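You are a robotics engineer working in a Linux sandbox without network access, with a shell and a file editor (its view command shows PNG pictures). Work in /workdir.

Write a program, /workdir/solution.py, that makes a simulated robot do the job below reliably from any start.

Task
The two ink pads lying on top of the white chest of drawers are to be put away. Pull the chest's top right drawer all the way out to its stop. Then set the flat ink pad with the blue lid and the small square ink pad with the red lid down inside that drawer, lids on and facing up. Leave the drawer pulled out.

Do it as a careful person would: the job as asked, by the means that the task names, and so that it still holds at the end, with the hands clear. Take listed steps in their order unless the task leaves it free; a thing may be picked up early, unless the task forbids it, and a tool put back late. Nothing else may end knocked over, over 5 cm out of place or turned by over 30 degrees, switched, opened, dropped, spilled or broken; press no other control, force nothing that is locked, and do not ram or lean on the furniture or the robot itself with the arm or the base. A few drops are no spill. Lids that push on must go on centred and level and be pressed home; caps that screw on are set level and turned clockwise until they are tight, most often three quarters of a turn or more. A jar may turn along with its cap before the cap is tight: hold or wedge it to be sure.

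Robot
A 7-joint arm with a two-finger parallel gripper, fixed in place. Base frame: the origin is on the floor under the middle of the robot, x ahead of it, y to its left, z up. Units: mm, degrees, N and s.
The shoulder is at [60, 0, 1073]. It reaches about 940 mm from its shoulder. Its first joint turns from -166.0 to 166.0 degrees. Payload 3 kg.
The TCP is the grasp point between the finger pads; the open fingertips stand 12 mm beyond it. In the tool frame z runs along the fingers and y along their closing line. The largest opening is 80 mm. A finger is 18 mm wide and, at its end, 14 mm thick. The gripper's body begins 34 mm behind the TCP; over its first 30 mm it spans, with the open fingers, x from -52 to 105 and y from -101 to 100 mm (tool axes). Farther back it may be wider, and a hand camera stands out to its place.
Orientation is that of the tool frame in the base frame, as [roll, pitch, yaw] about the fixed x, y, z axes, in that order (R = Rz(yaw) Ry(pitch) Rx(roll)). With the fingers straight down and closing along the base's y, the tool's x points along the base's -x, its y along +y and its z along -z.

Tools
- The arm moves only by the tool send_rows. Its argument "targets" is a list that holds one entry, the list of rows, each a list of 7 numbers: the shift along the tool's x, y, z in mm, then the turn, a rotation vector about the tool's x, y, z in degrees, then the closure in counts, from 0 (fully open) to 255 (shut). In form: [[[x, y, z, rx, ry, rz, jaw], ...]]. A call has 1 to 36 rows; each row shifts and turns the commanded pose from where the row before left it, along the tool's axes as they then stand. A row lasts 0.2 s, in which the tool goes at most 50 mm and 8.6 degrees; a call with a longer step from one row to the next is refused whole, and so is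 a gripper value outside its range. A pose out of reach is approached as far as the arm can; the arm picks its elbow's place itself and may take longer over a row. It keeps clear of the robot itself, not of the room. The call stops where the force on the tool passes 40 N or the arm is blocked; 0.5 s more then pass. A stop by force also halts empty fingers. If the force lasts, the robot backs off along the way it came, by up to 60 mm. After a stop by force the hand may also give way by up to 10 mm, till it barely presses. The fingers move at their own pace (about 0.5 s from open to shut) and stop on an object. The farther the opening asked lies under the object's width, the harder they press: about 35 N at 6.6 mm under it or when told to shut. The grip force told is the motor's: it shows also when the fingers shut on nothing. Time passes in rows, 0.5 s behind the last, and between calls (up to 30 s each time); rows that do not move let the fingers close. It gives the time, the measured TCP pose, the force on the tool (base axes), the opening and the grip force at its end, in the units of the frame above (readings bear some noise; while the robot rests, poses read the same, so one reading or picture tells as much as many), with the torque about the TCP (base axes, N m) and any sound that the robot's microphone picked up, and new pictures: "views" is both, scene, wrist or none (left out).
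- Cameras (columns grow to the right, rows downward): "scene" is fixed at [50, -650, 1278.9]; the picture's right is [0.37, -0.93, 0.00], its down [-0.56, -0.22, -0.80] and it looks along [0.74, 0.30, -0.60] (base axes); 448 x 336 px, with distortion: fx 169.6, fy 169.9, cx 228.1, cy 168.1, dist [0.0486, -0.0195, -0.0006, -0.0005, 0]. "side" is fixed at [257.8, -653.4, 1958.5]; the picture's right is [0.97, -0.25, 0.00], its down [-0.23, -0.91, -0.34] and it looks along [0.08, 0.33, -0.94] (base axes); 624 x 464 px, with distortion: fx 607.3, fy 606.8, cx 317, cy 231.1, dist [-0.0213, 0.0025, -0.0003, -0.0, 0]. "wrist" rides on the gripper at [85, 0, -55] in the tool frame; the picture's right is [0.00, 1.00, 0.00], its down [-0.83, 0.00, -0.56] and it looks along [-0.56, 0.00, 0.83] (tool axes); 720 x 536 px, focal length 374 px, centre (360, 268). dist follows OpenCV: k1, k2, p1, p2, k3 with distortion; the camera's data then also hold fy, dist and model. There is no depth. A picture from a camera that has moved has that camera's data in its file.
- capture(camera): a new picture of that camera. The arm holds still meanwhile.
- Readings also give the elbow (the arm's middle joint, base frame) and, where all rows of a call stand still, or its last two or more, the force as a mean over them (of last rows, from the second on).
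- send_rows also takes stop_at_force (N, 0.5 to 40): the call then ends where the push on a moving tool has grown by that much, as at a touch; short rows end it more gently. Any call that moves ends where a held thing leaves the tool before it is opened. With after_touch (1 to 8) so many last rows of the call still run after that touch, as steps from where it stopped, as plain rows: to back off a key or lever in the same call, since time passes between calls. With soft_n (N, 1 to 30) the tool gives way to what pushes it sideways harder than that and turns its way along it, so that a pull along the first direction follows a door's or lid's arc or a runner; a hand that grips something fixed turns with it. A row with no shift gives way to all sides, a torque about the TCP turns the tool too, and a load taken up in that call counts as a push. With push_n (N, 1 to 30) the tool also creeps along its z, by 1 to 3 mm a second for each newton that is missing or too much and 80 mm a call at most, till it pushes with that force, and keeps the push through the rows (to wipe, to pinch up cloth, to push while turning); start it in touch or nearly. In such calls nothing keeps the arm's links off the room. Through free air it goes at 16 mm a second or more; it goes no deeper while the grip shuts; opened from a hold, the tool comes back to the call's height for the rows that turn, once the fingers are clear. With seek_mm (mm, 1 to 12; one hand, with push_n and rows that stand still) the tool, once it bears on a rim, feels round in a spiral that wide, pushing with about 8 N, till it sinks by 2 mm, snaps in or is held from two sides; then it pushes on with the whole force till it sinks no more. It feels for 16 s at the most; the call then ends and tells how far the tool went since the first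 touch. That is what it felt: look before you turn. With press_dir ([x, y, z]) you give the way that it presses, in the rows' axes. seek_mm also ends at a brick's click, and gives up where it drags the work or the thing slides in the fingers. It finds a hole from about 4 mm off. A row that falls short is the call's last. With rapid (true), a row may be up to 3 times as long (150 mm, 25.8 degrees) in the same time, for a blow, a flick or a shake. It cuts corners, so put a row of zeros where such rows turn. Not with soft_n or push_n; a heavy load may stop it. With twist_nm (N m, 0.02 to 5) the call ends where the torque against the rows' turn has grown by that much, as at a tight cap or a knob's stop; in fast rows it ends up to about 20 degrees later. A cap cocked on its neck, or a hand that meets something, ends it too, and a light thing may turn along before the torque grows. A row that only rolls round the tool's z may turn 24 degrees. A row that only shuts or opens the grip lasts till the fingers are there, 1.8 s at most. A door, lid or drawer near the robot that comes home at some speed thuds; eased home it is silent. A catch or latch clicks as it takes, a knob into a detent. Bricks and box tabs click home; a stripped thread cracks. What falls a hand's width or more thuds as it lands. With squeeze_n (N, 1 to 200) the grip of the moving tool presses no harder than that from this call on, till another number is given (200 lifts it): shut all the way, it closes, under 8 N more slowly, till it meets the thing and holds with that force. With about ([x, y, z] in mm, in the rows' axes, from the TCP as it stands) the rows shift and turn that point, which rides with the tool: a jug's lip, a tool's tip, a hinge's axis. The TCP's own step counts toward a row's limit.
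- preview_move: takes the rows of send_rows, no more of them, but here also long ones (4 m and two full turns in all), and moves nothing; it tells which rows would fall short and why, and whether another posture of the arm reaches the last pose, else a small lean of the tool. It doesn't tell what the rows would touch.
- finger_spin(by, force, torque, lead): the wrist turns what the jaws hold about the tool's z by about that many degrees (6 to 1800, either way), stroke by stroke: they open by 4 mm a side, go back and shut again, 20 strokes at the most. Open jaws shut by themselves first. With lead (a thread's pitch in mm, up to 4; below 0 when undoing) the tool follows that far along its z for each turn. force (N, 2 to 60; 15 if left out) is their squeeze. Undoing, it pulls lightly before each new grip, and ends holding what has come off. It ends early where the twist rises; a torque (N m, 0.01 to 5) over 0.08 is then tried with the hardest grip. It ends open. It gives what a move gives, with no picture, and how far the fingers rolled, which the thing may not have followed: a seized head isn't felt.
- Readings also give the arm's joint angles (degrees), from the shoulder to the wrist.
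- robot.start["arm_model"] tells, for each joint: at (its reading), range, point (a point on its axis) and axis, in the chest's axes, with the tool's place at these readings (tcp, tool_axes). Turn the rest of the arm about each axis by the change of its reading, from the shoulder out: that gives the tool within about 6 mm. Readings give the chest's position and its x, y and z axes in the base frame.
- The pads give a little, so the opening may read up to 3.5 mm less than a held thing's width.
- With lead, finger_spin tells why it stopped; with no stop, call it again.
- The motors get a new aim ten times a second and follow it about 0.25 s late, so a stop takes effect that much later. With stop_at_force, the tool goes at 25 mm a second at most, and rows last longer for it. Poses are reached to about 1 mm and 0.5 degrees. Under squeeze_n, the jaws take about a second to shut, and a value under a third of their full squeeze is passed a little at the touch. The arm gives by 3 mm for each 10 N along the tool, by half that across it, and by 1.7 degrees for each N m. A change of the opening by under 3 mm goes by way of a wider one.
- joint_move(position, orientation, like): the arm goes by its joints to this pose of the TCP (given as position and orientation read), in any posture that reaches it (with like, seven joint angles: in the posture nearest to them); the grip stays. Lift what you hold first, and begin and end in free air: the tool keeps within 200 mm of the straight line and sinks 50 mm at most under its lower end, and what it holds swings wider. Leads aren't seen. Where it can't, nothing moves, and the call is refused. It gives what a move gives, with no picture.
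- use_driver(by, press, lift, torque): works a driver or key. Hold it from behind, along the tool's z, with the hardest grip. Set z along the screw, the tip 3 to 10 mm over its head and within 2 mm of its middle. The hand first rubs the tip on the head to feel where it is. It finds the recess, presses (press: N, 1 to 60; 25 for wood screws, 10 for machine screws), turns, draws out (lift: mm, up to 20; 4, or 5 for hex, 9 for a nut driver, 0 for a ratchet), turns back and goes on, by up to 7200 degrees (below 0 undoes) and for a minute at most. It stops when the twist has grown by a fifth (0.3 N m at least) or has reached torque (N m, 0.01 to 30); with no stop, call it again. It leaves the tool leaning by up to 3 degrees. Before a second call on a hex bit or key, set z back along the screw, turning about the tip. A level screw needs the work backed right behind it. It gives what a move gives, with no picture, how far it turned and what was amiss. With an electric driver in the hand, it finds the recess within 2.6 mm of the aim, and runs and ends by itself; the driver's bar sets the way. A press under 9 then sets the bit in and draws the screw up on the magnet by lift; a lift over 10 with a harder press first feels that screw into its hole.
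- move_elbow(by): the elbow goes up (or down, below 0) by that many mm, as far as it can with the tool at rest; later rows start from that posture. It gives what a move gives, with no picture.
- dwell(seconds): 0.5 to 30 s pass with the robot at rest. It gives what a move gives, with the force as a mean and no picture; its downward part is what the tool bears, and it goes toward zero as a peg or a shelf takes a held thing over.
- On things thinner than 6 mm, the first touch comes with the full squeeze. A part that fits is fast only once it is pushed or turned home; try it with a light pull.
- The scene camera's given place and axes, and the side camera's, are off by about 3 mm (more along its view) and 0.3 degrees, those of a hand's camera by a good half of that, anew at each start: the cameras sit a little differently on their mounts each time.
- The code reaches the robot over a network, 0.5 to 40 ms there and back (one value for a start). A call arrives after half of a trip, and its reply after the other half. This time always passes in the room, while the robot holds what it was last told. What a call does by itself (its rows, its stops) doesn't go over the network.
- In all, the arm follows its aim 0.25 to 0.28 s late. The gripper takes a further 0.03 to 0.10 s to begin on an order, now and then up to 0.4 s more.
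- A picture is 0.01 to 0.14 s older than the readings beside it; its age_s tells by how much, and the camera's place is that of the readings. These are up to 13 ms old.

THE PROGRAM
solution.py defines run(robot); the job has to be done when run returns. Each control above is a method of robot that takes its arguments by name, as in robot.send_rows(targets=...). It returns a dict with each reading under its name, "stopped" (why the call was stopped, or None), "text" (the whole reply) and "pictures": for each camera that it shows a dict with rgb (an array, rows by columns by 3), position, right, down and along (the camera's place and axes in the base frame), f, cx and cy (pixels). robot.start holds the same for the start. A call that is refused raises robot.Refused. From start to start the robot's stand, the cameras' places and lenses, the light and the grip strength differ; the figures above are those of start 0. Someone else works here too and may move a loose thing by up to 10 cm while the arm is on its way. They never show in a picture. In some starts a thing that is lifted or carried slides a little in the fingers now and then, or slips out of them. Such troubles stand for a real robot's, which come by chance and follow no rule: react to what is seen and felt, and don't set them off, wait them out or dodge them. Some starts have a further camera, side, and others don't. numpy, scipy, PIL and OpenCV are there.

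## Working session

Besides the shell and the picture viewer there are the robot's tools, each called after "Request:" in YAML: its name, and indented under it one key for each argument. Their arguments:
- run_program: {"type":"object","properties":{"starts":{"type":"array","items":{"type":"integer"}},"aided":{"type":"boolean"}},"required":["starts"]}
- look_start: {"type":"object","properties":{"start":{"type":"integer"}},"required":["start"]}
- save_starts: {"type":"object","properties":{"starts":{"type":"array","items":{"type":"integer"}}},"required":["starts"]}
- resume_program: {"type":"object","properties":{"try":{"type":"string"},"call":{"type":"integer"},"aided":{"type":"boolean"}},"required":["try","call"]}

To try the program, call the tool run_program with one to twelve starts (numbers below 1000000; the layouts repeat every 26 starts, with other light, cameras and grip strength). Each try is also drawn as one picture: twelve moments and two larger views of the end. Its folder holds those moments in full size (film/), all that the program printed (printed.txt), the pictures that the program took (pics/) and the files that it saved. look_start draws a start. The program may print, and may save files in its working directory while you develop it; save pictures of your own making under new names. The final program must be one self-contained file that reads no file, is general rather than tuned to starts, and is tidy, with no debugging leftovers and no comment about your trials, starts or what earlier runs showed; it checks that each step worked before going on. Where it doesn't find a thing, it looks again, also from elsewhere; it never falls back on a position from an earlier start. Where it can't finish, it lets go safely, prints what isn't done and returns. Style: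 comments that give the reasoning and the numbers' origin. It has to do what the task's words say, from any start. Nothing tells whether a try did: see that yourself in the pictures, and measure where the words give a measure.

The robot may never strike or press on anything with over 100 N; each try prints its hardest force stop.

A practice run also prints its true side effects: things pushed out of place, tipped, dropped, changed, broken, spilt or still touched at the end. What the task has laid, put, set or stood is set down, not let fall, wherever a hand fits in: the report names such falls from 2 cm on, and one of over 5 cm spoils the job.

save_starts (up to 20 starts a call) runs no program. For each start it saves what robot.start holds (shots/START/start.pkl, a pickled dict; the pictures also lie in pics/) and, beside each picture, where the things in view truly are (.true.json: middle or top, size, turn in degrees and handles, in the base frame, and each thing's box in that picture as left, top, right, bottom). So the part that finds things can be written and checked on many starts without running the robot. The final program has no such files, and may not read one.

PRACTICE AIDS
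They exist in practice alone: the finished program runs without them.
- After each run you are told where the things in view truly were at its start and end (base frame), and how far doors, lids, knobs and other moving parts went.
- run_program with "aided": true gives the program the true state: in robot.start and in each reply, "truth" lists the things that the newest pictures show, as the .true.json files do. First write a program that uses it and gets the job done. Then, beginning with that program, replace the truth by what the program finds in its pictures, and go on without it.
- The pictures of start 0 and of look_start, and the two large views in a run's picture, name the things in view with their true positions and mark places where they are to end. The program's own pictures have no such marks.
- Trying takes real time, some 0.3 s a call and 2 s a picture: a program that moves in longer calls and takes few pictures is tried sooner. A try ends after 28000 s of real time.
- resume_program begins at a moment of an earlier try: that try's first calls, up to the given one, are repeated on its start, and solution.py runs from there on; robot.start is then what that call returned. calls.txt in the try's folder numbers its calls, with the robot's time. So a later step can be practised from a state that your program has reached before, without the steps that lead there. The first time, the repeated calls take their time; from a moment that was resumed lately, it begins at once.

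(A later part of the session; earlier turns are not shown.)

```bash
cd /workdir; cat src/a_head.py src/b_view.py
```

```text
"""Put the two ink pads from the top of the chest of drawers into its top right drawer.

1. Find the chest by the outline of its white top and set up a frame on it.
2. Pull the drawer a third of the way by its handle.  A hand on the handle would run into the
   robot's own base further on, so the fingers then draw the front panel to the stop from above.
3. For each pad: look, slide it if it is out of reach or the fingers have no room beside it,
   pick it up, set it down by touch on free drawer floor, and press its lid home.  A pad that
   has been moved or has slipped from the fingers is looked for and fetched again, also out of
   the drawer.
4. Look again at the drawer and both pads, and mend what is not right.

Units are mm, degrees and N.  Places are given in the chest's frame (u, v, z): u points out of
the chest's front, v to the right of someone facing it, z up from the floor.  u = 0 is the front
edge of the top and v = 0 the middle of the right-hand drawers.
"""
from collections import namedtuple
from functools import partial
from operator import attrgetter

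import cv2
import numpy as np
from scipy.optimize import least_squares
from scipy.sparse import diags
from scipy.sparse.csgraph import dijkstra
from scipy.spatial.transform import Rotation

UP = np.array([0.0, 0.0, 1.0])

# The furniture, measured in hand-camera pictures taken from several known poses.
TOP_Z = 860.0                        # height of the chest's top
TOP_LEFT, TOP_RIGHT = -566.0, 194.0  # v of the top's side edges
TOP_DEPTH = 430.0
HANDLE = np.array([24.5, 0.0, 750.5])  # middle of the shut drawer's bar
BAR_THICKNESS = 12.0
PANEL_Z = 837.0                      # upper edge of the drawer's front panel
PANEL_INNER, PANEL_OUTER = -33.0, -14.0  # u of its two faces with the drawer shut
PANEL_HALF_WIDTH = 186.0
FRONT_WALL = -46.0                   # u of the box's inner front wall with the drawer shut
BOX_HALF_WIDTH = 138.0               # inside
RIM_Z, FLOOR_Z = 800.0, 699.0

# The hand, from the robot's description (tool axes, from the TCP).
FINGER_TIP, FINGER_HALF_WIDTH, FINGER_THICKNESS = 12.0, 9.0, 14.0
MAX_OPENING = 80.0
HAND_HALF_SPAN, HAND_BACK, HAND_CAMERA = 101.0, 52.0, 105.0
# Within those bounds the room's cameras show a slim body, with the camera on a stalk.  The
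# outline stands for the hand from where its body begins to the depth of the drawer.
HAND_OUTLINE = np.array([(x, side * y, z) for side in (-1, 1) for z in (-34, -100)
                         for x, y in ((-HAND_BACK, 45), (-35, HAND_HALF_SPAN),
                                      (35, HAND_HALF_SPAN), (HAND_CAMERA, 45))])
SHOULDER = np.array([60.0, 0.0, 1073.0])
REACH = 795.0                        # of the upright hand, level from the shoulder (807 at most)
REACH_PER_DEGREE = 3.0               # gained by leaning the fingers outward, lost by the reverse
WRIST_RANGE = (-100.0, 205.0)        # the last joint's range, with some left for the elbow's swing

# The pads, measured like the furniture.  Hue limits are degrees on the colour circle.  The
# fingers open to `opening` round a pad and take it `offset` from its middle, toward the camera:
# that keeps the back of the hand off the drawer's front wall.
Pad = namedtuple("Pad", "name length width hue hue_spread opening offset")
BLUE = Pad("blue ink pad", 94.0, 68.0, 215.0, 20.0, 80.0, 8.0)
RED = Pad("red ink pad", 38.0, 38.0, 357.0, 13.0, 54.0, 0.0)
PAD_HEIGHT, LID_HEIGHT, CORNER_RADIUS = 20.0, 12.0, 6.0
GRIP_DEPTH = 6.5                     # TCP under the lid's top: the tips clear the surface by 1.5
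CLEAR_Z = TOP_Z + 70.0               # the fingertips pass 25 over the things lying on the top


class Failure(Exception):
    """A step that could not be done or made good."""


class Lost(Failure):
    """A thing that no view shows or the hand can't get at: trying again is of no use."""


def turn_z(degrees):
    return Rotation.from_euler("z", degrees, degrees=True).as_matrix()


def heading_of(vector):
    return float(np.degrees(np.arctan2(vector[1], vector[0])))


def pointing_down(heading, lean=0.0):
    """Tool axes with x toward `heading` and the fingers down, swung that way by `lean`."""
    swing = Rotation.from_euler("y", -lean, degrees=True).as_matrix()
    return turn_z(heading) @ swing @ np.diag([1.0, -1.0, -1.0])


def tool_axes(reply):
    return Rotation.from_euler("xyz", reply["orientation"], degrees=True).as_matrix()


class Frame:
    """A level frame standing on the floor: its origin and heading in the base frame."""

    def __init__(self, origin=(0.0, 0.0), heading=0.0):
        self.origin = np.array([origin[0], origin[1], 0.0])
        self.heading = heading
        self.axes = turn_z(heading)

    def to_base(self, point):
        return self.origin + np.asarray(point, float) @ self.axes.T

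    def from_base(self, point):
        return (np.asarray(point, float) - self.origin) @ self.axes

    def moved(self, du, dv, turn=0.0):
        return Frame(self.to_base([du, dv, 0.0]), self.heading + turn)


# ---------------------------------------------------------------------------------- pictures

class View:
    """One picture with its camera.  In a hand-camera picture the fingers are masked out."""

    def __init__(self, reply, camera, mount=None):
        data = reply["pictures"][camera]
        self.rgb = np.ascontiguousarray(data["rgb"])
        self.position = np.array(data["position"], float)
        self.axes = np.array([data["right"], data["down"], data["along"]], float)
        self.focal = np.array([data["f"], data.get("fy", data["f"])])
        # OpenCV puts a pixel's middle at whole numbers, the camera data at halves.
        self.centre = np.array([data["cx"], data["cy"]]) - 0.5
        self.distortion = data.get("dist")
        self.clear = np.ones(self.rgb.shape[:2], np.uint8)
        if camera == "wrist":
            if mount is not None:
                self.position = reply["position"] + tool_axes(reply) @ mount
            self._mask_fingers(reply)

    def _mask_fingers(self, reply):
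        axes = tool_axes(reply)
        # Sections (z, half width, from y, to y) round a finger, which thickens toward the hand.
        sections = [(13, 10, -0.5, 15), (-10, 11, -0.5, 17), (-38, 13, 2, 32)]
        for side in (-1, 1):
            points = [(x, side * (reply["opening"] / 2 + y), z)
                      for z, half, *span in sections for x in (-half, half) for y in span]
            pixels = self.project(reply["position"] + np.array(points) @ axes.T)
            cv2.fillConvexPoly(self.clear, cv2.convexHull(pixels.astype(np.int32)), 0)

    def project(self, points):
        """Pixels of base-frame points; those far outside the lens's field go far outside."""
        local = (points - self.position) @ self.axes.T
        depth = np.maximum(local[..., 2], 1e-3)
        x, y = (np.clip(local[..., i] / depth, -2, 2) for i in (0, 1))
        if self.distortion is not None:
            k1, k2, p1, p2, k3 = self.distortion
            r2 = np.minimum(x * x + y * y, 3.0)
            gain = 1 + r2 * (k1 + r2 * (k2 + r2 * k3))
            x, y = (x * gain + 2 * p1 * x * y + p2 * (r2 + 2 * x * x),
                    y * gain + 2 * p2 * x * y + p1 * (r2 + 2 * y * y))
        pixels = np.stack([x, y], -1) * self.focal + self.centre
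        return np.where(local[..., 2:] > 1e-3, pixels, -1e3)

    def plan(self, image, frame, us, vs, z):
        """`image` redrawn on the level z (rows us, columns vs), and where that is in sight."""
        u, v = np.meshgrid(us, vs, indexing="ij")
        pixels = self.project(frame.to_base(np.stack([u, v, np.full(u.shape, z)], -1)))
        pixels = pixels.astype(np.float32)
        seen = cv2.remap(self.clear.astype(np.float32), pixels, None, cv2.INTER_LINEAR) > 0.99
        return cv2.remap(image.astype(np.float32), pixels, None, cv2.INTER_LINEAR), seen

    def whiteness(self):
        """The darkest colour channel, with the picture's white things at about 1."""
        darkest = self.rgb.min(axis=2).astype(np.float32)
        return darkest / max(np.percentile(darkest[self.clear > 0], 95), 1.0)

    def hsv(self):
        """Hue (degrees), saturation and value (0 to 1), with the grain smoothed."""
        smooth = cv2.GaussianBlur(self.rgb.astype(np.float32) / 255, (0, 0), 0.7)
        return cv2.split(cv2.cvtColor(smooth, cv2.COLOR_RGB2HSV))


def measure_mount(reply):
    """Where the hand camera really sits in the tool frame, from the open fingertips, or None.

    The given place is off by some millimetres, mostly along the view.  The black tips are a
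    known distance apart, so their distance in the picture gives the depth.
    """
    view = View(reply, "wrist")
    # Outline of the right tip in pixels from its middle, which is 4.5 mm outside the opening.
    outline = np.array([(-28, -51), (12, -51), (41, 2), (36, 3), (14, 44), (-19, 44), (-28, 18),
                        (-26, 10), (-35, 1), (-38, -15), (-35, -31), (-30, -36), (-32, -44)])
    half_gap, middle_z = reply["opening"] / 2 + 4.5, 1.0
    shade = np.log(np.clip(view.rgb.max(axis=2), 30, 130).astype(np.float32))
    found = []
    for side in (-1, 1):
        inside = np.zeros((121, 121), np.uint8)
        cv2.fillPoly(inside, [(outline * (side, 1) + 60).astype(np.int32)], 1)
        inner, outer = (op(inside, np.ones((11, 11))) != inside for op in (cv2.erode, cv2.dilate))
        template = (outer / outer.sum() - inner / inner.sum()).astype(np.float32)
        expected = reply["position"] + tool_axes(reply) @ (0, side * half_gap, middle_z)
        left, top = np.round(view.project(expected)).astype(int) - 85
        match = cv2.matchTemplate(shade[top:top + 171, left:left + 171], template, cv2.TM_CCORR)
        _, contrast, _, (x, y) = cv2.minMaxLoc(cv2.GaussianBlur(match, (0, 0), 1.5))
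        if contrast < 0.3:
            return None
        found.append((left + x + 60, top + y + 60))
    left, right = (np.array(found) - view.centre) / view.focal
    if abs(left[1] - right[1]) > 0.015:
        return None
    to_middle = np.append((left + right) / 2, 1.0) * 2 * half_gap / (right[0] - left[0])
    return (0, 0, middle_z) - to_middle @ view.axes @ tool_axes(reply)


def fall_across(white, seen, axis, gap):
    """How much whiteness falls over +-gap cells along an axis; 0 where that is not in sight."""
    both = np.roll(seen, gap, axis) & np.roll(seen, -gap, axis)
    return np.where(both, np.roll(white, gap, axis) - np.roll(white, -gap, axis), 0.0)


def search_chest(views):
    """The chest's frame to about 2 cm: where the outline of a white top fits all views best."""
    cell = 5.0
    room = np.arange(-1700, 1700, cell)
    plans = []
    for view in views:
        white, seen = view.plan(cv2.GaussianBlur(view.whiteness(), (0, 0), 1.0),
                                Frame(), room, room, TOP_Z)
        plans.append(np.dstack([white, seen]).astype(np.float32))
    # The front faces the robot from within about an arm's length.
    us, vs = np.arange(-1400, -350, cell), np.arange(-900, 900, cell)
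    grid = np.stack(np.meshgrid(us, vs, [0.0], indexing="ij"), -1)[:, :, 0]
    width, side = int((TOP_RIGHT - TOP_LEFT) / cell), int(0.7 * TOP_DEPTH / cell)
    summing = dict(normalize=False, borderType=cv2.BORDER_CONSTANT)
    best, best_score = None, -np.inf
    for heading in range(0, 360, 3):
        frame = Frame(heading=heading)
        cells = ((frame.to_base(grid)[..., 1::-1] - room[0]) / cell).astype(np.float32)
        front, across = np.zeros((2, len(us), len(vs)))
        for plan in plans:
            white, seen = cv2.split(cv2.remap(plan, cells, None, cv2.INTER_LINEAR))
            seen = seen > 0.99
            seen[[0, 1, -2, -1]] = seen[:, [0, 1, -2, -1]] = False
            # Edges count only beside something white, and all clear ones count alike.
            bright = cv2.dilate(np.clip((white - 0.65) * 4, 0, 1), np.ones((5, 5)))
            front += np.clip(fall_across(white, seen, 0, 2), -0.2, 0.2) * bright
            across += np.clip(fall_across(white, seen, 1, 2), -0.2, 0.2) * bright
        # Each cell stands for the top's front right corner.
        sides = cv2.boxFilter(across, -1, (1, side), anchor=(0, side - 1), **summing)
        score = cv2.boxFilter(front, -1, (width, 1), anchor=(width - 1, 0), **summing) + sides
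        score[:, width:] -= sides[:, :-width]
        row, column = np.unravel_index(score.argmax(), score.shape)
        if score[row, column] > best_score:
            best, best_score = frame.moved(us[row], vs[column] - TOP_RIGHT), score[row, column]
    return best
```

```bash
cd /workdir; cat src/c_see.py
```

```text
def trace_edge(view, frame, along):
    """The top's edge that runs near u = 0 of `frame`, as the line u = offset + slope * v.

    Returns (offset, slope), or None where less than a third of the stretch shows that line.
    """
    across = np.arange(-40, 40, 0.5)         # twice what the rough search is off by
    white, seen = view.plan(view.whiteness(), frame, across, along, TOP_Z)
    seen[:6] = seen[-6:] = False
    white = cv2.GaussianBlur(white, (1, 0), sigmaX=0, sigmaY=2)
    # The lit top is over 0.65 white, and the shaded faces under its edge are 0.1 to 0.4 darker.
    fall = fall_across(white, seen, 0, 5) * (np.roll(white, 8, 0) > 0.65)
    found = fall.max(axis=0) > 0.08
    u, v = across[fall.argmax(axis=0)][found], along[found]
    if len(v) < len(along) / 3:
        return None
    # The median of the slopes between far-apart points is not swayed by things on the edge.
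    half = len(v) // 2
    slope = np.median((u[-half:] - u[:half]) / (v[-half:] - v[:half]))
    on_line = np.abs(u - slope * v - np.median(u - slope * v)) < 2.0
    if on_line.sum() < len(along) / 3:
        return None
    slope, offset = np.polyfit(v[on_line], u[on_line], 1)
    return offset, slope


def align_front(view, frame):
    """`frame` moved onto the top's front edge as this view shows it, or None."""
    for _ in range(2):
        line = trace_edge(view, frame, np.arange(TOP_LEFT + 10, TOP_RIGHT - 10, 4.0))
        if line is None:
            return None
        frame = frame.moved(line[0], 0.0, -np.degrees(np.arctan(line[1])))
    return frame


def align_side(view, frame):
    """`frame` moved along the front until the top's right edge fits this view, or None."""
    along = np.arange(10, 200, 2.0)
    line = trace_edge(view, frame.moved(0.0, TOP_RIGHT, 90.0), along)
    if line is None or abs(line[1]) > 0.05:  # not square to the front, so some other edge
        return None
    return frame.moved(0.0, line[0] + line[1] * along.mean())


def drawer_travel(view, frame):
    """How far the drawer is out, from the white upper edge of its front panel; None if unseen."""
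    us, vs = np.arange(-10, 450, 0.5), np.arange(15 - PANEL_HALF_WIDTH, PANEL_HALF_WIDTH - 15, 3.0)
    white, seen = view.plan(view.whiteness(), frame, us, vs, PANEL_Z)
    seen[:6] = seen[-6:] = False
    thickness = int(2 * (PANEL_OUTER - PANEL_INNER))
    whole = seen & np.roll(seen, thickness + 5, 0) & np.roll(seen, -5, 0)
    fall = fall_across(white, seen, 0, 5)
    rise = -np.roll(fall, thickness, 0)
    # The strip is brighter than what lies on either side of it over three quarters of its
    # length at least, which tells it from the shiny but shorter handles.
    strip = np.clip(fall, -0.3, 0.3) + np.clip(rise, -0.3, 0.3) + 0.3 * fall
    strip[(rise < 0.02) | (fall < 0.05) | (np.roll(white, thickness // 2, 0) < 0.6)] = 0.0
    score = np.array([np.percentile(row[ok], 25) if ok.sum() > len(vs) / 3 else 0.0
                      for row, ok in zip(strip, whole)])
    if score.max() < 0.2:
        return None
    return float(us[score > 0.97 * score.max()].mean() - PANEL_OUTER)


# A lid's pose: the middle of its upper face, its axes (columns: length, width, normal), and by
# how many mm its silhouette misses the picture on average.
Lid = namedtuple("Lid", "top axes misfit", defaults=[np.inf])
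MISFIT = attrgetter("misfit")


def tilt_of(axes):
    """The angle between the third of these axes and the vertical."""
    return float(np.degrees(np.arccos(min(abs(axes[2, 2]), 1.0))))


def lid_outline(pad):
    """Points round a lid with rounded corners and a bevel, from the middle of its upper face."""
    angles = np.radians(np.arange(0, 360, 15) + 7.5)
    ring = np.stack([np.cos(angles), np.sin(angles)], -1)
    corners = np.sign(ring) * (np.array([pad.length, pad.width]) / 2 - CORNER_RADIUS)
    levels = [(0.0, 2.5), (-0.7, 0.7), (-2.5, 0.0), (-LID_HEIGHT, 0.0)]
    return np.vstack([np.c_[corners + (CORNER_RADIUS - inset) * ring, np.full(len(ring), z)]
                      for z, inset in levels])


def lid_blobs(view, pad):
    """The outlines (pixels) of the patches that have this pad's lid colour, largest first."""
    hue, saturation, value = view.hsv()
    chroma = saturation * value
    like = (np.abs((hue - pad.hue + 180) % 360 - 180) < pad.hue_spread) & (view.clear > 0)
    strong = (like & (saturation > 0.45) & (chroma > 0.1)).astype(np.uint8)
    # The lid's shaded sides have about half the chroma of its upper face and belong to it.
    nearby = cv2.dilate(cv2.blur(chroma * strong, (3, 3)), np.ones((31, 31)))
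    mask = like & (saturation > 0.25) & (nearby > 0.1) & (chroma > 0.3 * nearby)
    mask = cv2.morphologyEx(mask.astype(np.uint8), cv2.MORPH_OPEN, np.ones((3, 3)))
    contours = cv2.findContours(mask, cv2.RETR_EXTERNAL, cv2.CHAIN_APPROX_NONE)[0]
    contours = sorted(contours, key=cv2.contourArea, reverse=True)[:5]
    return [contour[:, 0] for contour in contours if cv2.contourArea(contour) > 150]


def fit_lid(view, frame, pad, blob, guess, free):
    """The lid `guess`, moved until its silhouette fits `blob`.

    `free` lists what may change: 0 to 2 shift along the lid's axes, 3 to 5 turn about them.
    Silhouettes are compared by how far they reach in 48 directions, leaving out those in
    which a finger or the picture's border cuts the blob off.
    """
    angles = np.radians(np.arange(0, 360, 7.5))
    directions = np.stack([np.cos(angles), np.sin(angles)])
    reach = blob @ directions
    uncut = cv2.erode(view.clear, np.ones((7, 7)), borderType=cv2.BORDER_CONSTANT, borderValue=0)
    ends = blob[reach.argmax(axis=0)]
    usable = uncut[ends[:, 1], ends[:, 0]] > 0
    if usable.sum() < 24:
        return guess
    reach = reach.max(axis=0)[usable] + 0.3      # outline pixels lie just inside the border
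    outline = lid_outline(pad)
    mm_per_pixel = (frame.to_base(guess.top) - view.position) @ view.axes[2] / view.focal[0]

    def posed(values):
        change = np.zeros(6)
        change[free] = values
        turn = Rotation.from_rotvec(change[3:], degrees=True).as_matrix()
        return Lid(guess.top + guess.axes @ change[:3], guess.axes @ turn)

    def misfit(values):
        lid = posed(values)
        pixels = view.project(frame.to_base(lid.top + outline @ lid.axes.T))
        return ((pixels @ directions[:, usable]).max(axis=0) - reach) * mm_per_pixel

    result = least_squares(misfit, np.zeros(len(free)), loss="soft_l1", f_scale=0.7, max_nfev=40)
    return posed(result.x)._replace(misfit=np.mean(np.abs(result.fun)))


def find_lids(view, frame, pad, level):
    """Lids like this pad's that face up on the surface at `level` or on a low thing, best first."""
    z = level + PAD_HEIGHT
    fits = []
    for blob in lid_blobs(view, pad):
        rays = np.c_[(blob - view.centre) / view.focal, np.ones(len(blob))] @ view.axes
        if rays[:, 2].max() > -0.2:
            continue
        points = frame.from_base(view.position + rays * ((z - view.position[2]) / rays[:, 2:]))
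        (u, v), (a, b), angle = cv2.minAreaRect(points[:, :2].astype(np.float32))
        # A lid may be half hidden, or show its sides as well, which add much to the small one.
        if not 0.45 < a * b / (pad.length * pad.width) < 3.0:
            continue
        fit = partial(fit_lid, view, frame, pad, blob)
        flats = [fit(Lid(np.array([u, v, z]), turn_z(angle + turn)), [0, 1, 5]) for turn in (0, 90)]
        flat = min(flats, key=MISFIT)
        raised, tilted = (min((fit(lid, changes) for lid in flats), key=MISFIT)
                          for changes in ([0, 1, 2, 5], list(range(6))))
        distance = np.linalg.norm(frame.to_base(flat.top) - view.position)
        pixel = distance / view.focal[0]
        # A silhouette tells little of a small lid's tilt, so a tilt has to fit clearly better.
        free = tilted if tilted.misfit < raised.misfit - pixel / 4 else raised
        # The pad counts as propped up only where that fits better by a pixel, and its lowest
        # corner is not under the surface.  Size tells the height to 4 % of the distance.
        rise = free.top[2] - z
        lowest = rise - np.abs(free.axes[2, :2]) @ (pad.length, pad.width) / 2
        propped = (free.misfit < flat.misfit - pixel and 3 < rise < 35
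                   and lowest > -0.04 * distance and tilt_of(free.axes) < 40)
        fits.append(free if propped else flat)
    # The right lid fits to within 1 mm, other things of its colour to several.
    return sorted((lid for lid in fits if lid.misfit < 1.3), key=MISFIT)
```

```bash
cd /workdir; cat src/d_plan.py src/e_arm.py
```

```text
# ---------------------------------------------------------------------------------- planning

# Maps cover the front of the top and the open drawer: rows are u, columns are v.
CELL = 2.0
MAP_US, MAP_VS = np.arange(-300, 340, CELL), np.arange(TOP_LEFT, TOP_RIGHT, CELL)
MAP = np.stack(np.meshgrid(MAP_US, MAP_VS, indexing="ij"), -1)
MAP_U, MAP_V = MAP[..., 0], MAP[..., 1]


def cell_of(point):
    return np.unravel_index(np.linalg.norm(MAP - point[:2], axis=-1).argmin(), MAP_U.shape)


def covered(offsets, heading, half_length, half_width):
    """Which of these offsets (u, v) lie in a rectangle whose length runs along `heading`."""
    local = np.abs(offsets @ turn_z(heading)[:2, :2])
    return (local[..., 0] <= half_length) & (local[..., 1] <= half_width)


def under_pad(offsets, pad, heading, margin=0.0):
    return covered(offsets, heading, pad.length / 2 + margin, pad.width / 2 + margin)


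def around_lid(pad, lid, margin):
    return under_pad(MAP - lid.top[:2], pad, heading_of(lid.axes[:, 0]), margin)


def under_fingers(offsets, pad, heading):
    offsets, inner = offsets - pad.offset * turn_z(heading)[:2, 0], pad.opening / 2
    return (covered(offsets, heading, FINGER_HALF_WIDTH, inner + FINGER_THICKNESS)
            & ~covered(offsets, heading, FINGER_HALF_WIDTH, inner))


def see_clutter(view, frame, level, surface):
    """Map of the coloured or very dark things on a white or grey `surface` (a mask)."""
    # The things about are 1 to 3 cm high, so the map is drawn at the height of their tops.
    rgb, seen = view.plan(cv2.blur(view.rgb, (3, 3)), frame, MAP_US, MAP_VS, level + 15)
    # The black fingertips may show a little beyond their mask.
    seen = surface & (cv2.erode(seen.astype(np.uint8), np.ones((5, 5))) > 0)
    if seen.sum() < 100:
        return np.zeros(seen.shape, bool)
    # The bare surface is the half with the least colour; it gives the camera's colour cast.
    colour = rgb.min(axis=2) / (rgb.max(axis=2) + 1)
    bare = np.median(rgb[seen & (colour >= np.median(colour[seen]))], axis=0)
    rgb /= np.maximum(bare, 1)
    return seen & ((rgb.min(axis=2) < 0.75 * rgb.max(axis=2)) | (rgb.max(axis=2) < 0.25))


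def crowding(clutter, footprint, pad, heading, blur):
    """For every cell, the area (mm^2) of clutter under a footprint centred there.

    The clutter is blurred by `blur` mm, so that coming close to it costs something too.
    """
    span = np.arange(-72, 73, CELL)          # holds the larger pad and the fingers at any heading
    kernel = footprint(np.stack(np.meshgrid(span, span, indexing="ij"), -1), pad, heading)
    blurred = cv2.GaussianBlur(clutter.astype(np.float32), (0, 0), blur / CELL)
    return np.maximum(cv2.filter2D(blurred, -1, kernel.astype(np.float32)), 0) * CELL ** 2


def cheapest_ways(cost, start):
    """Summed cost per mm from the cell `start` to every cell, and each cell's forerunner."""
    columns = cost.shape[1]
    steps = {1: 1.0, columns: 1.0, columns - 1: 2 ** 0.5, columns + 1: 2 ** 0.5}
    flat = cost.ravel()
    graph = diags([(flat[:-k] + flat[k:]) / 2 * length * CELL for k, length in steps.items()],
                  list(steps), format="csr")
    total, before = dijkstra(graph, directed=False, return_predecessors=True,
                             indices=np.ravel_multi_index(start, cost.shape))
    return total.reshape(cost.shape), before


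def wrist_turn(point, heading, shoulder):
    """The hand's heading counted from the way to the shoulder: about minus the last joint."""
    # The count wraps round in the part of the circle that the joint does not reach.
    return (heading - heading_of(shoulder - point) + 135) % 360 - 135


def square_to(lid, heading):
    """The tool axes that are square to the lid and have about this heading."""
    return lid.axes @ pointing_down(90 * round((heading - heading_of(lid.axes[:, 0])) / 90))


def plan_grasp(pad, lid, clutter, allowed, hand_fits, shoulder):
    """The heading to take a pad with (or None), and the way to slide it first (may be empty).

    `allowed` tells where the pad's middle may be, hand_fits(axes, margin) where the hand can
    take it.  Costs are counted in mm of sliding.  Clutter weighs so much that a detour of some
    centimetres is better than an overlap of one millimetre.
    """
    yaw, here = heading_of(lid.axes[:, 0]), cell_of(lid.top)
    clutter = clutter & ~around_lid(pad, lid, 5.0)
    # A sliding pad strays from its way by some millimetres, so a margin round it counts too.
    in_the_way = sum(crowding(clutter, partial(under_pad, margin=margin), pad, yaw, 2.0)
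                     for margin in (0.0, 8.0))
    sliding, before = cheapest_ways(1 + in_the_way / 10 + 100 * ~allowed, here)
    best = (np.inf, None, None)
    for heading in yaw + np.arange(0, 360, 90 if pad.length == pad.width else 180):
        turn = wrist_turn(lid.top, heading, shoulder)
        if not WRIST_RANGE[0] < turn < WRIST_RANGE[1]:
            continue
        # A slide costs 60 to begin with.  It has to end well inside the hand's range, and with
        # more room for the fingers than is asked of a pad that is taken where it lies.
        tight, roomy = (6 * crowding(clutter, under_fingers, pad, heading, blur) for blur in (2, 4))
        ends = allowed & hand_fits(pointing_down(heading), 6.0)
        cost = np.where(ends, 60 + sliding + in_the_way / 2 + roomy, np.inf)
        cost[here] = tight[here] if hand_fits(square_to(lid, heading), 0.0)[here] else np.inf
        # Best is the heading that is needed in the drawer, with both fingertips equally high.
        cost += abs(turn - 180) / 20 + 100 * abs(lid.axes[:, 2] @ turn_z(heading)[:, 1])
        if cost.min() < best[0]:
            best = (cost.min(), heading, cost.argmin())
    _, heading, cell = best
    if heading is None:
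        return None, []
    way = [cell]
    while before[way[-1]] >= 0:
        way.append(before[way[-1]])
    if len(way) == 1:
        return heading, []
    corners = cv2.approxPolyDP(MAP.reshape(-1, 2)[way[::-1]].astype(np.float32), 3.0, False)
    return heading, list(corners[1:, 0])


# ---------------------------------------------------------------------------------- the arm

ROWS_PER_CALL = 36


class Arm:
    """The robot's controls, with poses given in `frame`."""

    def __init__(self, robot):
        self.robot, self.reply = robot, robot.start
        self.frame = Frame()
        self.mount = measure_mount(robot.start)
        self.jaw = 0
        self.lid_loose = False   # a lid pops as it comes loose and snaps as it goes home

    @property
    def point(self):
        return self.frame.from_base(self.reply["position"])

    @property
    def axes(self):
        return self.frame.axes.T @ tool_axes(self.reply)

    @property
    def shoulder(self):
        return self.frame.from_base(SHOULDER)

    @property
    def opening(self):
        return self.reply["opening"]

    @property
    def holding(self):
        return self.reply["finger_force"] > 5 and self.opening > 5

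    def _send(self, rows, **options):
        """Returns why the rows were stopped, or None."""
        self.reply = self.robot.send_rows(targets=[rows], **options)
        heard = str(self.reply.get("heard"))
        if "pop" in heard or "snap" in heard:
            self.lid_loose = heard.rfind("pop") > heard.rfind("snap")
        return self.reply["stopped"]

    def _rest(self, rows=1, **options):
        return self._send([[0] * 6 + [self.jaw]] * rows, **options)

    def look(self):
        self._rest(views="wrist")
        return View(self.reply, "wrist", self.mount)

    def _rows(self, point, axes, step):
        """Rows for a straight line.  The hand turns the way round that its last joint allows."""
        ends = [(self.point, self.axes), (point, self.axes if axes is None else axes)]
        shoulder = self.shoulder
        headings = [heading_of(shoulder - p) + wrist_turn(p, heading_of(a[:, 0]), shoulder)
                    for p, a in ends]
        turn = headings[1] - headings[0]
        first, last = (turn_z(-heading) @ a for heading, (_, a) in zip(headings, ends))
        swing = Rotation.from_matrix(first.T @ last).as_rotvec(degrees=True)
        shift = point - self.point
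        # A row may turn by 8.6 degrees.
        count = int(max(np.linalg.norm(shift) / step, (abs(turn) + np.linalg.norm(swing)) / 8)) + 1
        poses = [turn_z(headings[0] + turn * t) @ first
                 @ Rotation.from_rotvec(swing * t, degrees=True).as_matrix()
                 for t in np.linspace(0, 1, count + 1)]
        return [[*(a.T @ shift / count).tolist(),
                 *Rotation.from_matrix(a.T @ b).as_rotvec(degrees=True).tolist(), self.jaw]
                for a, b in zip(poses, poses[1:])]

    def _go(self, point, axes, step, **options):
        """Send the rows for a straight line; returns why they were stopped, or None."""
        rows = self._rows(np.asarray(point, float), axes, step)
        for first in range(0, len(rows), ROWS_PER_CALL):
            if self._send(rows[first:first + ROWS_PER_CALL], **options):
                return self.reply["stopped"]
        return None

    def move(self, point, axes=None, step=40.0, within=6.0):
        """Go through free air, correcting for the arm's sag until it is `within` that many mm."""
        axes = self.axes if axes is None else axes
        for _ in range(3):
            stopped = self._go(point, axes, step)
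            if stopped:
                raise Failure(f"a move was stopped: {stopped}")
            miss = np.linalg.norm(self.point - point)
            if miss < within:
                break
        if miss > 15.0:          # far more than sag explains
            raise Failure("a pose was out of reach")

    def lift(self, height):
        if self.point[2] < height:
            self.move([*self.point[:2], height], step=25.0)

    def feel(self, point, force, step=3.0):
        """Go slowly toward `point`; tells whether the hand met something on the way."""
        return bool(self._go(point, None, step, stop_at_force=force))

    def press(self, force, shift=(0.0, 0.0)):
        """Keep pressing down with this force, at rest or while going by `shift` (u, v)."""
        options = dict(push_n=force, press_dir=(self.axes.T @ -UP).tolist())
        if np.any(shift):
            stopped = self._go(self.point + [*shift, 0.0], None, 4.0, **options)
        else:
            stopped = self._rest(4, **options)
        if stopped:
            raise Failure(f"pressing was stopped: {stopped}")

    def grip(self, opening):
        self.jaw = round(255 * (1 - opening / MAX_OPENING))
        if self._rest():         # a jolt halts the fingers on their way
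            self._rest()

    def raise_elbow(self):
        """Bring the elbow back into the upright plane through shoulder and hand.

        Left alone it creeps sideways from move to move, until joints run into their limits.
        """
        joints = self.reply["joint angles"]
        if abs(joints[2]) < 20:
            return
        position = self.reply["position"]
        like = [heading_of(position - SHOULDER), 0, 0, joints[3], 0, *joints[5:]]
        try:
            self.reply = self.robot.joint_move(position=position, like=like,
                                               orientation=self.reply["orientation"])
        except self.robot.Refused:
            self.reply = self.robot.move_elbow(by=300)
```

```bash
cd /workdir; cat src/f_job.py
```

```text
# ---------------------------------------------------------------------------------- the job

# The hand's body stays this far off the drawer's walls: twice what sight and arm are off by.
WALL_GAP = 8.0
# Higher up, wrist and camera are up to 10 wider than the hand, and have to pass the top's edge.
EDGE_GAP = WALL_GAP + 12.0
# Down to this height of the TCP the hand's body (34 behind it) is clear of the box's rim.
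ABOVE_BOX_Z = RIM_Z - 20.0
# From this travel on, the leaning hand fits between the top's edge and the drawer's panel.
PANEL_IN_REACH = 125.0
# A touch is six times the force reading's noise.  Under 5 N a rubber fingertip holds on a lid
# better than the pad does on the furniture.
TOUCH, PRESS_TO_SLIDE = 3.0, 5.0
# A lid takes about 10 N to snap home: twice that is pressed, and thrice if it will not go.
PRESS_HOME = (20.0, 30.0)
# A pad that gives no trouble takes 3 to 5 rounds of looking and acting.
ROUNDS_PER_PAD = 16
DRAWER = "drawer"


def level_under(point):
    return TOP_Z if point[0] < 0 else FLOOR_Z


def lies_flat(lid):
    return lid.top[2] < level_under(lid.top) + PAD_HEIGHT + 1


def lies_in_drawer(lid):
    return level_under(lid.top) == FLOOR_Z and lies_flat(lid)


class Job:
    def __init__(self, robot):
        self.arm = Arm(robot)
        self.travel = 0.0         # how far the drawer is out
        self.seen_at_stop = 0.0   # the travel that the camera showed with the drawer at its stop
        self.last_seen = {}       # pad -> the middle of its lid
        self.bumps = []           # maps of where the fingers met something unseen
        self.contents = np.zeros(MAP_U.shape, bool)  # map of the other things in the drawer
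        self.settled = set()      # pads that were set down in the drawer, or can't be any more
        self.unlatched = set()    # pads whose lid came loose and was pressed in vain

    # The chest and its drawer

    def find_chest(self):
        """Give the arm the chest's frame: roughly from all cameras, then finely from near by."""
        arm = self.arm
        views = [View(arm.reply, camera, arm.mount) for camera in arm.reply["pictures"]]
        middle = [-TOP_DEPTH / 2, (TOP_LEFT + TOP_RIGHT) / 2, TOP_Z]
        # Only the hand turns until the chest is found, as a wall may be near.  Its camera looks
        # against the tool's x.
        headings = [heading_of(arm.point - search_chest(views).to_base(middle))]
        headings += [heading_of(SHOULDER - arm.point) + turn for turn in (-60, 0, 60, 130, 190)]
        for heading in headings:
            arm.move(arm.point, pointing_down(heading))
            views.append(arm.look())
            frame = align_front(views[-1], search_chest(views))
            if frame:
                break
        else:
            raise Failure("the chest of drawers was not found")
        arm.frame = frame
        self.survey()
        # Each of these places has the top's front right corner in view from 25 to 35 cm.
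        for point in ([60, 20, 1050], [100, 90, 1080], [60, -60, 1120]):
            arm.move(point, pointing_down(0))
            view = arm.look()
            frame = align_front(view, arm.frame)
            frame = frame and align_side(view, frame)
            if frame:
                arm.frame = frame
                return
        raise Failure("the corner of the chest's top was not seen")

    def survey(self):
        """Look from where the whole top fits in the picture, and note where the pads lie."""
        arm = self.arm
        arm.lift(CLEAR_Z)
        arm.move([150, (TOP_LEFT + TOP_RIGHT) / 2, 1170], pointing_down(0))
        view = arm.look()
        if not self.travel:
            arm.frame = align_front(view, arm.frame) or arm.frame
        for pad in (BLUE, RED):
            self.spot_lid(view, pad, TOP_Z)

    def see_drawer(self):
        """A view of the drawer over its whole travel, and the travel that it shows (or None)."""
        self.arm.lift(CLEAR_Z)
        self.arm.move([210, 0, 1040], pointing_down(0, 13))
        self.arm.raise_elbow()
        view = self.arm.look()
        return view, drawer_travel(view, self.arm.frame)

    def open_drawer(self):
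        """Look and pull by turns, until the drawer is seen to stay where its stop was felt."""
        at_stop = False
        for _ in range(7):
            seen = self.see_drawer()[1]
            # Sight and touch agree to half a centimetre.
            if at_stop and seen and seen > self.travel - 10:
                self.seen_at_stop = seen
                return
            # The panel of a drawer that is nearly shut is hidden under the top.
            self.travel = seen or self.travel
            try:
                if self.travel < PANEL_IN_REACH:
                    self.pull_handle()
                else:
                    at_stop = self.pull_panel()
            except Failure as trouble:
                print(f"Pulling the drawer again: {trouble}.")
        raise Failure("the drawer did not come out to its stop")

    def pull_handle(self):
        """Draw the drawer out by its bar until the hand fits between the top and the panel."""
        arm = self.arm
        # The jaws close from above and below.  The hand comes 30 degrees from the side away
        # from the shoulder and 10 from above, which leaves the wrist room in front of the base.
        side = 1 if arm.shoulder[1] < 0 else -1
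        level = turn_z(30 * side) @ [[0, 0, -1], [-side, 0, 0], [0, side, 0]]
        axes = Rotation.from_euler("y", -10, degrees=True).as_matrix() @ level
        bar, along = HANDLE + [self.travel, 0, 0], axes[:, 2]
        arm.grip(MAX_OPENING)
        # The hand tips over while it is above the top's level and its half span in front of it.
        arm.move([bar[0] + 120, 0, 950], pointing_down(0))
        arm.move([bar[0] + 90, 30 * side, 900], axes)
        arm.move(bar - 50 * along, axes, within=2.0)
        try:
            if arm.feel(bar + 2 * along, 8, step=5.0):
                raise Failure("the fingers met something before the handle")
            # Centred and closing in two steps, neither finger strikes the bar.
            arm.move(bar + 2 * along, axes, within=1.0)
            arm.grip(BAR_THICKNESS + 8)
            arm.grip(0)
            if abs(arm.opening - BAR_THICKNESS) > 4:
                raise Failure("the fingers missed the handle")
            start = arm.point
            arm.feel(start + [PANEL_IN_REACH + 15 - self.travel, 0, 0], 30, step=5.0)
            self.travel += arm.point[0] - start[0]
        finally:
            arm.grip(MAX_OPENING)
            arm.move(arm.point - 35 * along, step=20.0)
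            arm.move([arm.point[0] + 10, 20 * side, 950])

    def pull_panel(self):
        """Hook the shut fingers behind the panel and pull; tells whether the stop was felt."""
        arm = self.arm
        # Leaning the fingers toward the robot keeps the wrist away from the shoulder.
        axes = pointing_down(0, 12)
        tip = (axes @ [FINGER_HALF_WIDTH, 0, FINGER_TIP])[0]
        depth = PANEL_Z - 12                 # the fingertips stay above the rim of the box
        u = self.travel + PANEL_INNER - tip - 10
        arm.grip(0)
        arm.move([u, 0, PANEL_Z + 55], axes, within=2.0)
        if arm.feel([u, 0, depth], 5, step=5.0):
            raise Failure("the fingers met something behind the panel")
        # The runners take 10 N at most.  A real stop holds in the same place a second time.
        # No drawer comes out as far as the chest is deep.
        at_stop = False
        for _ in range(4):
            held = arm.feel([TOP_DEPTH + PANEL_INNER - 40, 0, depth], 20, step=8.0)
            before, self.travel = self.travel, arm.point[0] + tip - PANEL_INNER
            arm.move(arm.point - [10, 0, 0])
            at_stop = held and self.travel < before + 3
            if at_stop or not held:
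                break
        arm.grip(MAX_OPENING)
        return at_stop

    # Where pads and hand may be

    def surface(self, level, margin):
        """Map of the top, or of the drawer's floor in front of it, `margin` in from the edges."""
        if level == TOP_Z:
            us, vs = (-TOP_DEPTH, 0.0), (TOP_LEFT, TOP_RIGHT)
        else:
            us, vs = (0.0, self.travel + FRONT_WALL), (-BOX_HALF_WIDTH, BOX_HALF_WIDTH)
        return ((us[0] + margin <= MAP_U) & (MAP_U <= us[1] - margin)
                & (vs[0] + margin <= MAP_V) & (MAP_V <= vs[1] - margin))

    def clutter(self, view, level):
        # Drawn at the height of the things' tops, what lies beyond an edge moves in by up to 12.
        return see_clutter(view, self.arm.frame, level, self.surface(level, 12.0))

    def hand_fits(self, pad, level, axes, margin):
        """Map of where the pad's middle may be for the hand to hold it with these axes."""
        tcp = MAP + pad.offset * axes[:2, 0]
        outline = HAND_OUTLINE @ axes[:2].T
        low, high = tcp + outline.min(axis=0), tcp + outline.max(axis=0)
        if level == TOP_Z:
            reach = REACH - margin - REACH_PER_DEGREE * tilt_of(axes)
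            reached = np.linalg.norm(tcp - self.arm.shoulder[:2], axis=-1) < reach
            return reached & (low[..., 1] > TOP_LEFT + margin)   # a wall stands beyond that edge
        side = BOX_HALF_WIDTH - WALL_GAP - margin
        front = self.travel + FRONT_WALL - WALL_GAP - margin
        return ((low[..., 0] > EDGE_GAP + margin) & (high[..., 0] < front)
                & (low[..., 1] > -side) & (high[..., 1] < side))

    def within_box(self, point):
        """The place nearest to `point` where the hand fits in the drawer with heading 180."""
        side = BOX_HALF_WIDTH - WALL_GAP - HAND_HALF_SPAN - 4
        front = self.travel + FRONT_WALL - WALL_GAP - HAND_BACK
        return np.clip(point, [EDGE_GAP + HAND_CAMERA, -side, FLOOR_Z], [front, side, np.inf])

    def choose_spot(self, pad, lid, side):
        """The place on the drawer's floor with most room for the pad and the opening fingers.

        The hand needs the drawer's length behind it for its camera (heading 180).  Among equal
        places the one farthest to `side` is taken, which leaves room for the other pad.
        """
        seen = self.clutter(self.see_drawer()[0], FLOOR_Z)
        # Under a pad that has fallen into the drawer, the floor is as it was seen before.
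        self.contents = np.where(around_lid(pad, lid, 15.0), self.contents, seen)
        taken = self.contents | ~self.surface(FLOOR_Z, 0.0)
        cost = sum(crowding(taken, shape, pad, 180.0, 5.0) for shape in (under_pad, under_fingers))
        fits = self.hand_fits(pad, FLOOR_Z, pointing_down(180), 4.0)
        cost = np.where(fits, cost - side * MAP_V / 20, np.inf)
        # Through the blur, a neighbour that all but touches the pad makes about 150 mm^2.
        if cost.min() > 150:
            raise Failure(f"there is no free place for the {pad.name} in the drawer")
        return MAP.reshape(-1, 2)[cost.argmin()]

    def room_beside(self, pad, lid, view, side):
        """How far the pad can slide toward this side of the drawer, with 30 to spare."""
        yaw = heading_of(lid.axes[:, 0])
        taken = self.clutter(view, FLOOR_Z) & ~around_lid(pad, lid, 10.0)
        in_the_way = crowding(taken | ~self.surface(FLOOR_Z, 0.0), under_pad, pad, yaw, 2.0)
        free = 0.0
        while (in_the_way[cell_of(lid.top + [0, side * (free + 30), 0])] < 60
               and free < BOX_HALF_WIDTH):
            free += CELL
        # A finger's breadth is not worth a slide.
        return free if free >= FINGER_THICKNESS else 0.0

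    # Finding a pad

    def spot_lid(self, view, pad, level):
        """The pad's lid if this view shows it on the top or in the drawer, as `level` says."""
        for lid in find_lids(view, self.arm.frame, pad, level):
            if self.surface(level, 0.0)[cell_of(lid.top)]:
                self.last_seen[pad] = lid.top
                return lid
        return None

    def look_down(self, point):
        """A view from above of this point of the top or the drawer."""
        arm = self.arm
        arm.lift(CLEAR_Z)
        if level_under(point) == FLOOR_Z:
            arm.move(self.within_box([point[0] - 20, 0, CLEAR_Z]), pointing_down(180))
        else:
            # A lean of 34 degrees points the camera straight down and puts it 40 beyond the TCP.
            outward = (point - arm.shoulder)[:2]
            distance = np.linalg.norm(outward)
            tcp = arm.shoulder[:2] + outward * min(distance - 40, REACH + 40) / distance
            arm.move([*tcp, TOP_Z + 140], pointing_down(heading_of(outward), 34))
        return arm.look()

    def places_to_look(self, pad):
        """Where it was last seen, where wide views show it now, and then all along the top."""
        if pad in self.last_seen:
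            yield self.last_seen.pop(pad)
        if self.spot_lid(self.see_drawer()[0], pad, FLOOR_Z) is None:
            self.survey()
        if pad in self.last_seen:
            yield self.last_seen.pop(pad)
        for v in (-100, -350, 100):          # each view from above spans about 400
            yield np.array([-100, v, TOP_Z])

    def locate(self, pad):
        """The pad's lid and the view that shows it."""
        self.arm.lift(CLEAR_Z)
        self.arm.grip(MAX_OPENING)
        for point in self.places_to_look(pad):
            view = self.look_down(point)
            lid = self.spot_lid(view, pad, level_under(point))
            if lid:
                return lid, view
        raise Lost(f"the {pad.name} was not found lying lid up")

    def hover(self, pad, lid, offset, axes):
        """Hold the TCP over lid.top + offset and look again, for the pad may have been moved."""
        point = lid.top + offset + 45 * UP   # from here the fingers do not hide the lid yet
        if level_under(point) == FLOOR_Z:
            self.arm.move([*point[:2], CLEAR_Z], axes)
        self.arm.move([*point[:2], max(point[2], ABOVE_BOX_Z)], axes, within=3.0)
        now = self.spot_lid(self.arm.look(), pad, level_under(lid.top))
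        if now is None or np.linalg.norm((now.top - lid.top)[:2]) > 10:
            raise Failure(f"the {pad.name} is no longer where it was")
        return now

    # Handling a pad

    def touch_lid(self, pad, goal):
        """Come down until a fingertip rests on the lid, which should be with the TCP at `goal`."""
        arm = self.arm
        arm.move([*goal[:2], max(goal[2] + 12, ABOVE_BOX_Z)], step=20.0, within=1.5)
        # A lid without its pad would be 8 lower.
        if not arm.feel(goal - 7 * UP, TOUCH) or arm.point[2] > goal[2] + 7:
            raise Failure(f"the lid of the {pad.name} was not felt where it was seen")

    def seat_lid(self, pad):
        """Press on the lid under the fingertip.  One that has popped must be heard to snap."""
        arm = self.arm
        arm.lid_loose |= pad in self.unlatched
        for force in PRESS_HOME:
            arm.press(force)
            if not arm.lid_loose:
                self.unlatched.discard(pad)
                return
        # The next grip may centre the lid on its pad, so the job goes on.
        print(f"The lid of the {pad.name} was not heard to snap home.")
        self.unlatched.add(pad)
        arm.lid_loose = False

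    def slide(self, pad, lid, way):
        """On the top, press a loose lid home and draw the pad along `way` under the fingertips."""
        arm = self.arm
        outward = (lid.top - arm.shoulder)[:2]
        lean = np.clip((np.linalg.norm(outward) - REACH + 20) / REACH_PER_DEGREE, 0, 40)
        axes = pointing_down(heading_of(outward), lean)
        # Leaning fingers touch with the edge of their tips.
        offset = -axes @ [-FINGER_HALF_WIDTH * min(lean / 5, 1), 0, FINGER_TIP]
        lid = self.hover(pad, lid, offset, axes)
        arm.grip(0)
        self.touch_lid(pad, lid.top + offset)
        if arm.lid_loose:
            self.seat_lid(pad)
        for point in way:
            arm.press(PRESS_TO_SLIDE, point + offset[:2] - arm.point[:2])
        self.last_seen[pad] = arm.point - offset

    def pick(self, pad, lid, heading):
        """Close the fingers on the pad, square to its lid and with about this heading."""
        arm = self.arm
        lid = self.hover(pad, lid, pad.offset * turn_z(heading)[:, 0], pointing_down(heading))
        axes = square_to(lid, heading)
        goal, along = lid.top + axes @ [pad.offset, 0, GRIP_DEPTH], axes[:, 2]
        arm.grip(pad.opening)
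        # The hand goes by touch from where its tips are 7 over the lid.
        arm.move(goal - max(26, ABOVE_BOX_Z - goal[2]) * along, axes, step=20.0, within=1.0)
        # Under the lid only 8 mm of the body show, so the tips go right down to the surface,
        # and then just clear of it, for they would jam on it in closing.  Beside a tilted pad
        # the lower finger meets the surface earlier.  Bare tips touch hard, so they go slowly.
        if not arm.feel(goal + 5 * along, TOUCH, step=2.0):
            arm.move(goal, within=1.5)
        elif (goal - arm.point) @ along < (3 if lies_flat(lid) else 6):
            arm.move(arm.point - 1.5 * along)
        else:
            self.bumps.append(under_fingers(MAP - lid.top[:2], pad, heading))
            raise Failure(f"a finger met something beside the {pad.name}")
        arm.grip(0)
        self.settled.discard(pad)
        # The fingers' rubber gives, so the opening reads a little under the pad's width.
        if abs(arm.opening - pad.width + 1) > 3.5:
            raise Failure(f"the fingers did not close on the {pad.name}")
        if arm.lid_loose:
            raise Failure(f"the lid of the {pad.name} came loose in the grip")

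    def slippage(self, pad):
        """How far the pad is seen to have slid in the fingers, along the tool's x and z."""
        arm = self.arm
        view = arm.look()
        gripped = Lid(arm.point - arm.axes @ [pad.offset, 0, GRIP_DEPTH], arm.axes * [1, -1, -1])
        fits = [fit_lid(view, arm.frame, pad, blob, gripped, [0, 2])
                for blob in lid_blobs(view, pad)]
        lid = min((lid for lid in fits if lid.misfit < 2), key=MISFIT, default=gripped)
        return (arm.axes.T @ (lid.top - gripped.top))[[0, 2]]

    def carry(self, pad, spot):
        """Lift the pad, take it low over the top and then over the drawer, and set it down."""
        arm = self.arm
        height = arm.point[2] + 2 * PAD_HEIGHT   # it passes 20 over the other pad
        tcp = spot - [pad.offset, 0]
        arm.lift(height)
        # The fingertips have to reach past the lid, or they hold nothing but that.
        if self.slippage(pad)[1] > GRIP_DEPTH + FINGER_TIP - LID_HEIGHT or arm.lid_loose:
            raise Failure(f"the {pad.name} is not firm in the fingers")
        if level_under(arm.point) == TOP_Z:
            # The pad keeps over the top, near its front edge, until it is wholly between the
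            # drawer's sides, and sinks as soon as it is past the edge.  So it is never over the
            # room's floor, and never higher than it has to be.
            lane, past = -(BLUE.width / 2 + 12), BLUE.length / 2 + 12
            gate = BOX_HALF_WIDTH - past
            upright = pointing_down(heading_of(arm.axes[:, 0]))
            arm.move([lane, arm.point[1], height], upright, step=30.0)
            for u, v in ((lane, np.clip(arm.point[1], -gate, gate)), (past, tcp[1])):
                arm.move([u, v, height], pointing_down(180), step=30.0)
        elif abs(heading_of(-arm.axes[:, 0])) > 5:
            arm.lift(TOP_Z)                  # the hand has no room to turn in the box
            arm.move([*tcp, TOP_Z], pointing_down(180), step=30.0)
        arm.move([*tcp, ABOVE_BOX_Z], pointing_down(180), step=30.0, within=1.5)
        tcp[0] += self.slippage(pad)[0]
        if not arm.feel(self.within_box([*tcp, FLOOR_Z + 8]), TOUCH) or not arm.holding:
            raise Failure(f"the {pad.name} did not come to stand in the fingers")
        arm.grip(pad.opening)
        self.settled.add(pad)

    def let_go(self):
        """Set down whatever the hand holds, right below it or where it fits in the drawer."""
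        arm = self.arm
        if not arm.holding:
            return
        if level_under(arm.point) == FLOOR_Z and arm.point[2] > RIM_Z:
            arm.move(self.within_box(arm.point), pointing_down(180), step=20.0)
        arm.feel([*arm.point[:2], level_under(arm.point) + 8], TOUCH)
        arm.grip(min(arm.opening + 16, MAX_OPENING))

    def press_home(self, pad, lid, shift):
        """In the drawer, press the lid home and slide the pad by up to `shift` (u, v)."""
        arm = self.arm
        # One finger of the open hand gets farther to the side than the hand's middle can.
        finger = (MAX_OPENING + FINGER_THICKNESS) / 2
        goal = self.within_box(lid.top + [0, -np.sign(shift[1]) * finger, FINGER_TIP])
        aside = abs(goal[1] - lid.top[1])
        if aside > finger + pad.width / 3 or abs(goal[0] - lid.top[0]) > pad.width / 3:
            return                           # no finger gets near the lid's middle
        arm.move([*goal[:2], CLEAR_Z], pointing_down(180))
        arm.grip(np.clip(2 * aside - FINGER_THICKNESS, 0, MAX_OPENING))
        self.touch_lid(pad, goal)
        self.seat_lid(pad)
        if np.any(shift):
            arm.press(PRESS_TO_SLIDE, (self.within_box(goal + [*shift, 0]) - goal)[:2])

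    def fetch(self, pad, lid, view, side):
        """Bring a pad into the drawer, or first slide it to where the hand can take it."""
        arm = self.arm
        level = level_under(lid.top)
        # What a pad is propped on is lower than the fingertips go, unless they find otherwise.
        clutter = self.clutter(view, level) & bool(lies_flat(lid) or self.bumps)
        clutter = np.any([clutter, *self.bumps], axis=0)
        # With its middle 24 from the edge, even the blue pad has five sixths on the top.  In
        # the drawer a pad is slid only on the bare floor.
        allowed = self.surface(level, 24.0) & (level == TOP_Z or lies_flat(lid))
        heading, way = plan_grasp(pad, lid, clutter, allowed,
                                  partial(self.hand_fits, pad, level), arm.shoulder)
        if heading is None:
            if not lies_in_drawer(lid):
                raise Lost(f"the hand cannot get at the {pad.name}")
            print(f"The {pad.name} fell into the drawer and has to stay as it lies.")
            self.settled.add(pad)
        elif not way and not arm.lid_loose:
            spot = self.choose_spot(pad, lid, side)
            self.pick(pad, lid, heading)
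            try:
                self.carry(pad, spot)
            finally:
                self.last_seen[pad] = arm.point
        elif level == TOP_Z:
            self.slide(pad, lid, way)
        else:
            self.press_home(pad, lid, way[-1] - lid.top[:2] if way else (0.0, 0.0))

    def put_away(self, pad, make_room):
        """Look, do the one thing that is needed next, and look again; tells whether it is in.

        The hand can only set a pad down near the drawer's middle, so to make room for the
        other one it then slides the pad aside.
        """
        side = -1 if pad is BLUE else 1
        self.bumps, presses = [], 0
        for _ in range(ROUNDS_PER_PAD):
            try:
                lid, view = self.locate(pad)
                # A pad that got into the drawer by falling is taken up and set down properly.
                if pad not in self.settled or not lies_in_drawer(lid):
                    presses = 0
                    self.fetch(pad, lid, view, side)
                    continue
                shift = side * self.room_beside(pad, lid, view, side) if make_room else 0.0
                if presses >= (3 if shift else 1):
                    return True
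                self.press_home(pad, lid, (0.0, shift))
                presses += 1
            except Lost as trouble:
                print(f"Going on without it: {trouble}.")
                break
            except Failure as trouble:
                print(f"Trying again: {trouble}.")
                self.let_go()
        return False

    # The whole job

    def check(self):
        """What a last look shows to be undone.  Two looks at the drawer agree to 1 mm."""
        view, seen = self.see_drawer()
        undone = [pad for pad in (BLUE, RED)
                  if pad in self.unlatched or not self.spot_lid(view, pad, FLOOR_Z)]
        return undone if seen and seen > self.seen_at_stop - 3 else [DRAWER] + undone

    def withdraw(self):
        """Leave nothing in the fingers, and the hand clear of everything."""
        for step in (self.let_go, partial(self.arm.lift, CLEAR_Z)):
            try:
                step()
            except (Failure, self.arm.robot.Refused) as trouble:
                print(f"While withdrawing: {trouble}.")


def run(robot):
    job = Job(robot)
    undone = [DRAWER, BLUE, RED]
    try:
        job.find_chest()
        for _ in range(2):
            if DRAWER in undone:
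                job.open_drawer()
                undone.remove(DRAWER)
            for pad in list(undone):
                if job.put_away(pad, make_room=len(undone) > 1):
                    undone.remove(pad)
            undone += [thing for thing in job.check() if thing not in undone]
            if not undone:
                print("Both ink pads lie in the drawer, and the drawer is out at its stop.")
                return
    except (Failure, robot.Refused) as trouble:
        print(f"Giving up: {trouble}.")
        job.withdraw()
    for thing in undone:
        task = "pulling the drawer out" if thing == DRAWER else f"putting the {thing.name} away"
        print(f"Not done: {task}.")
```

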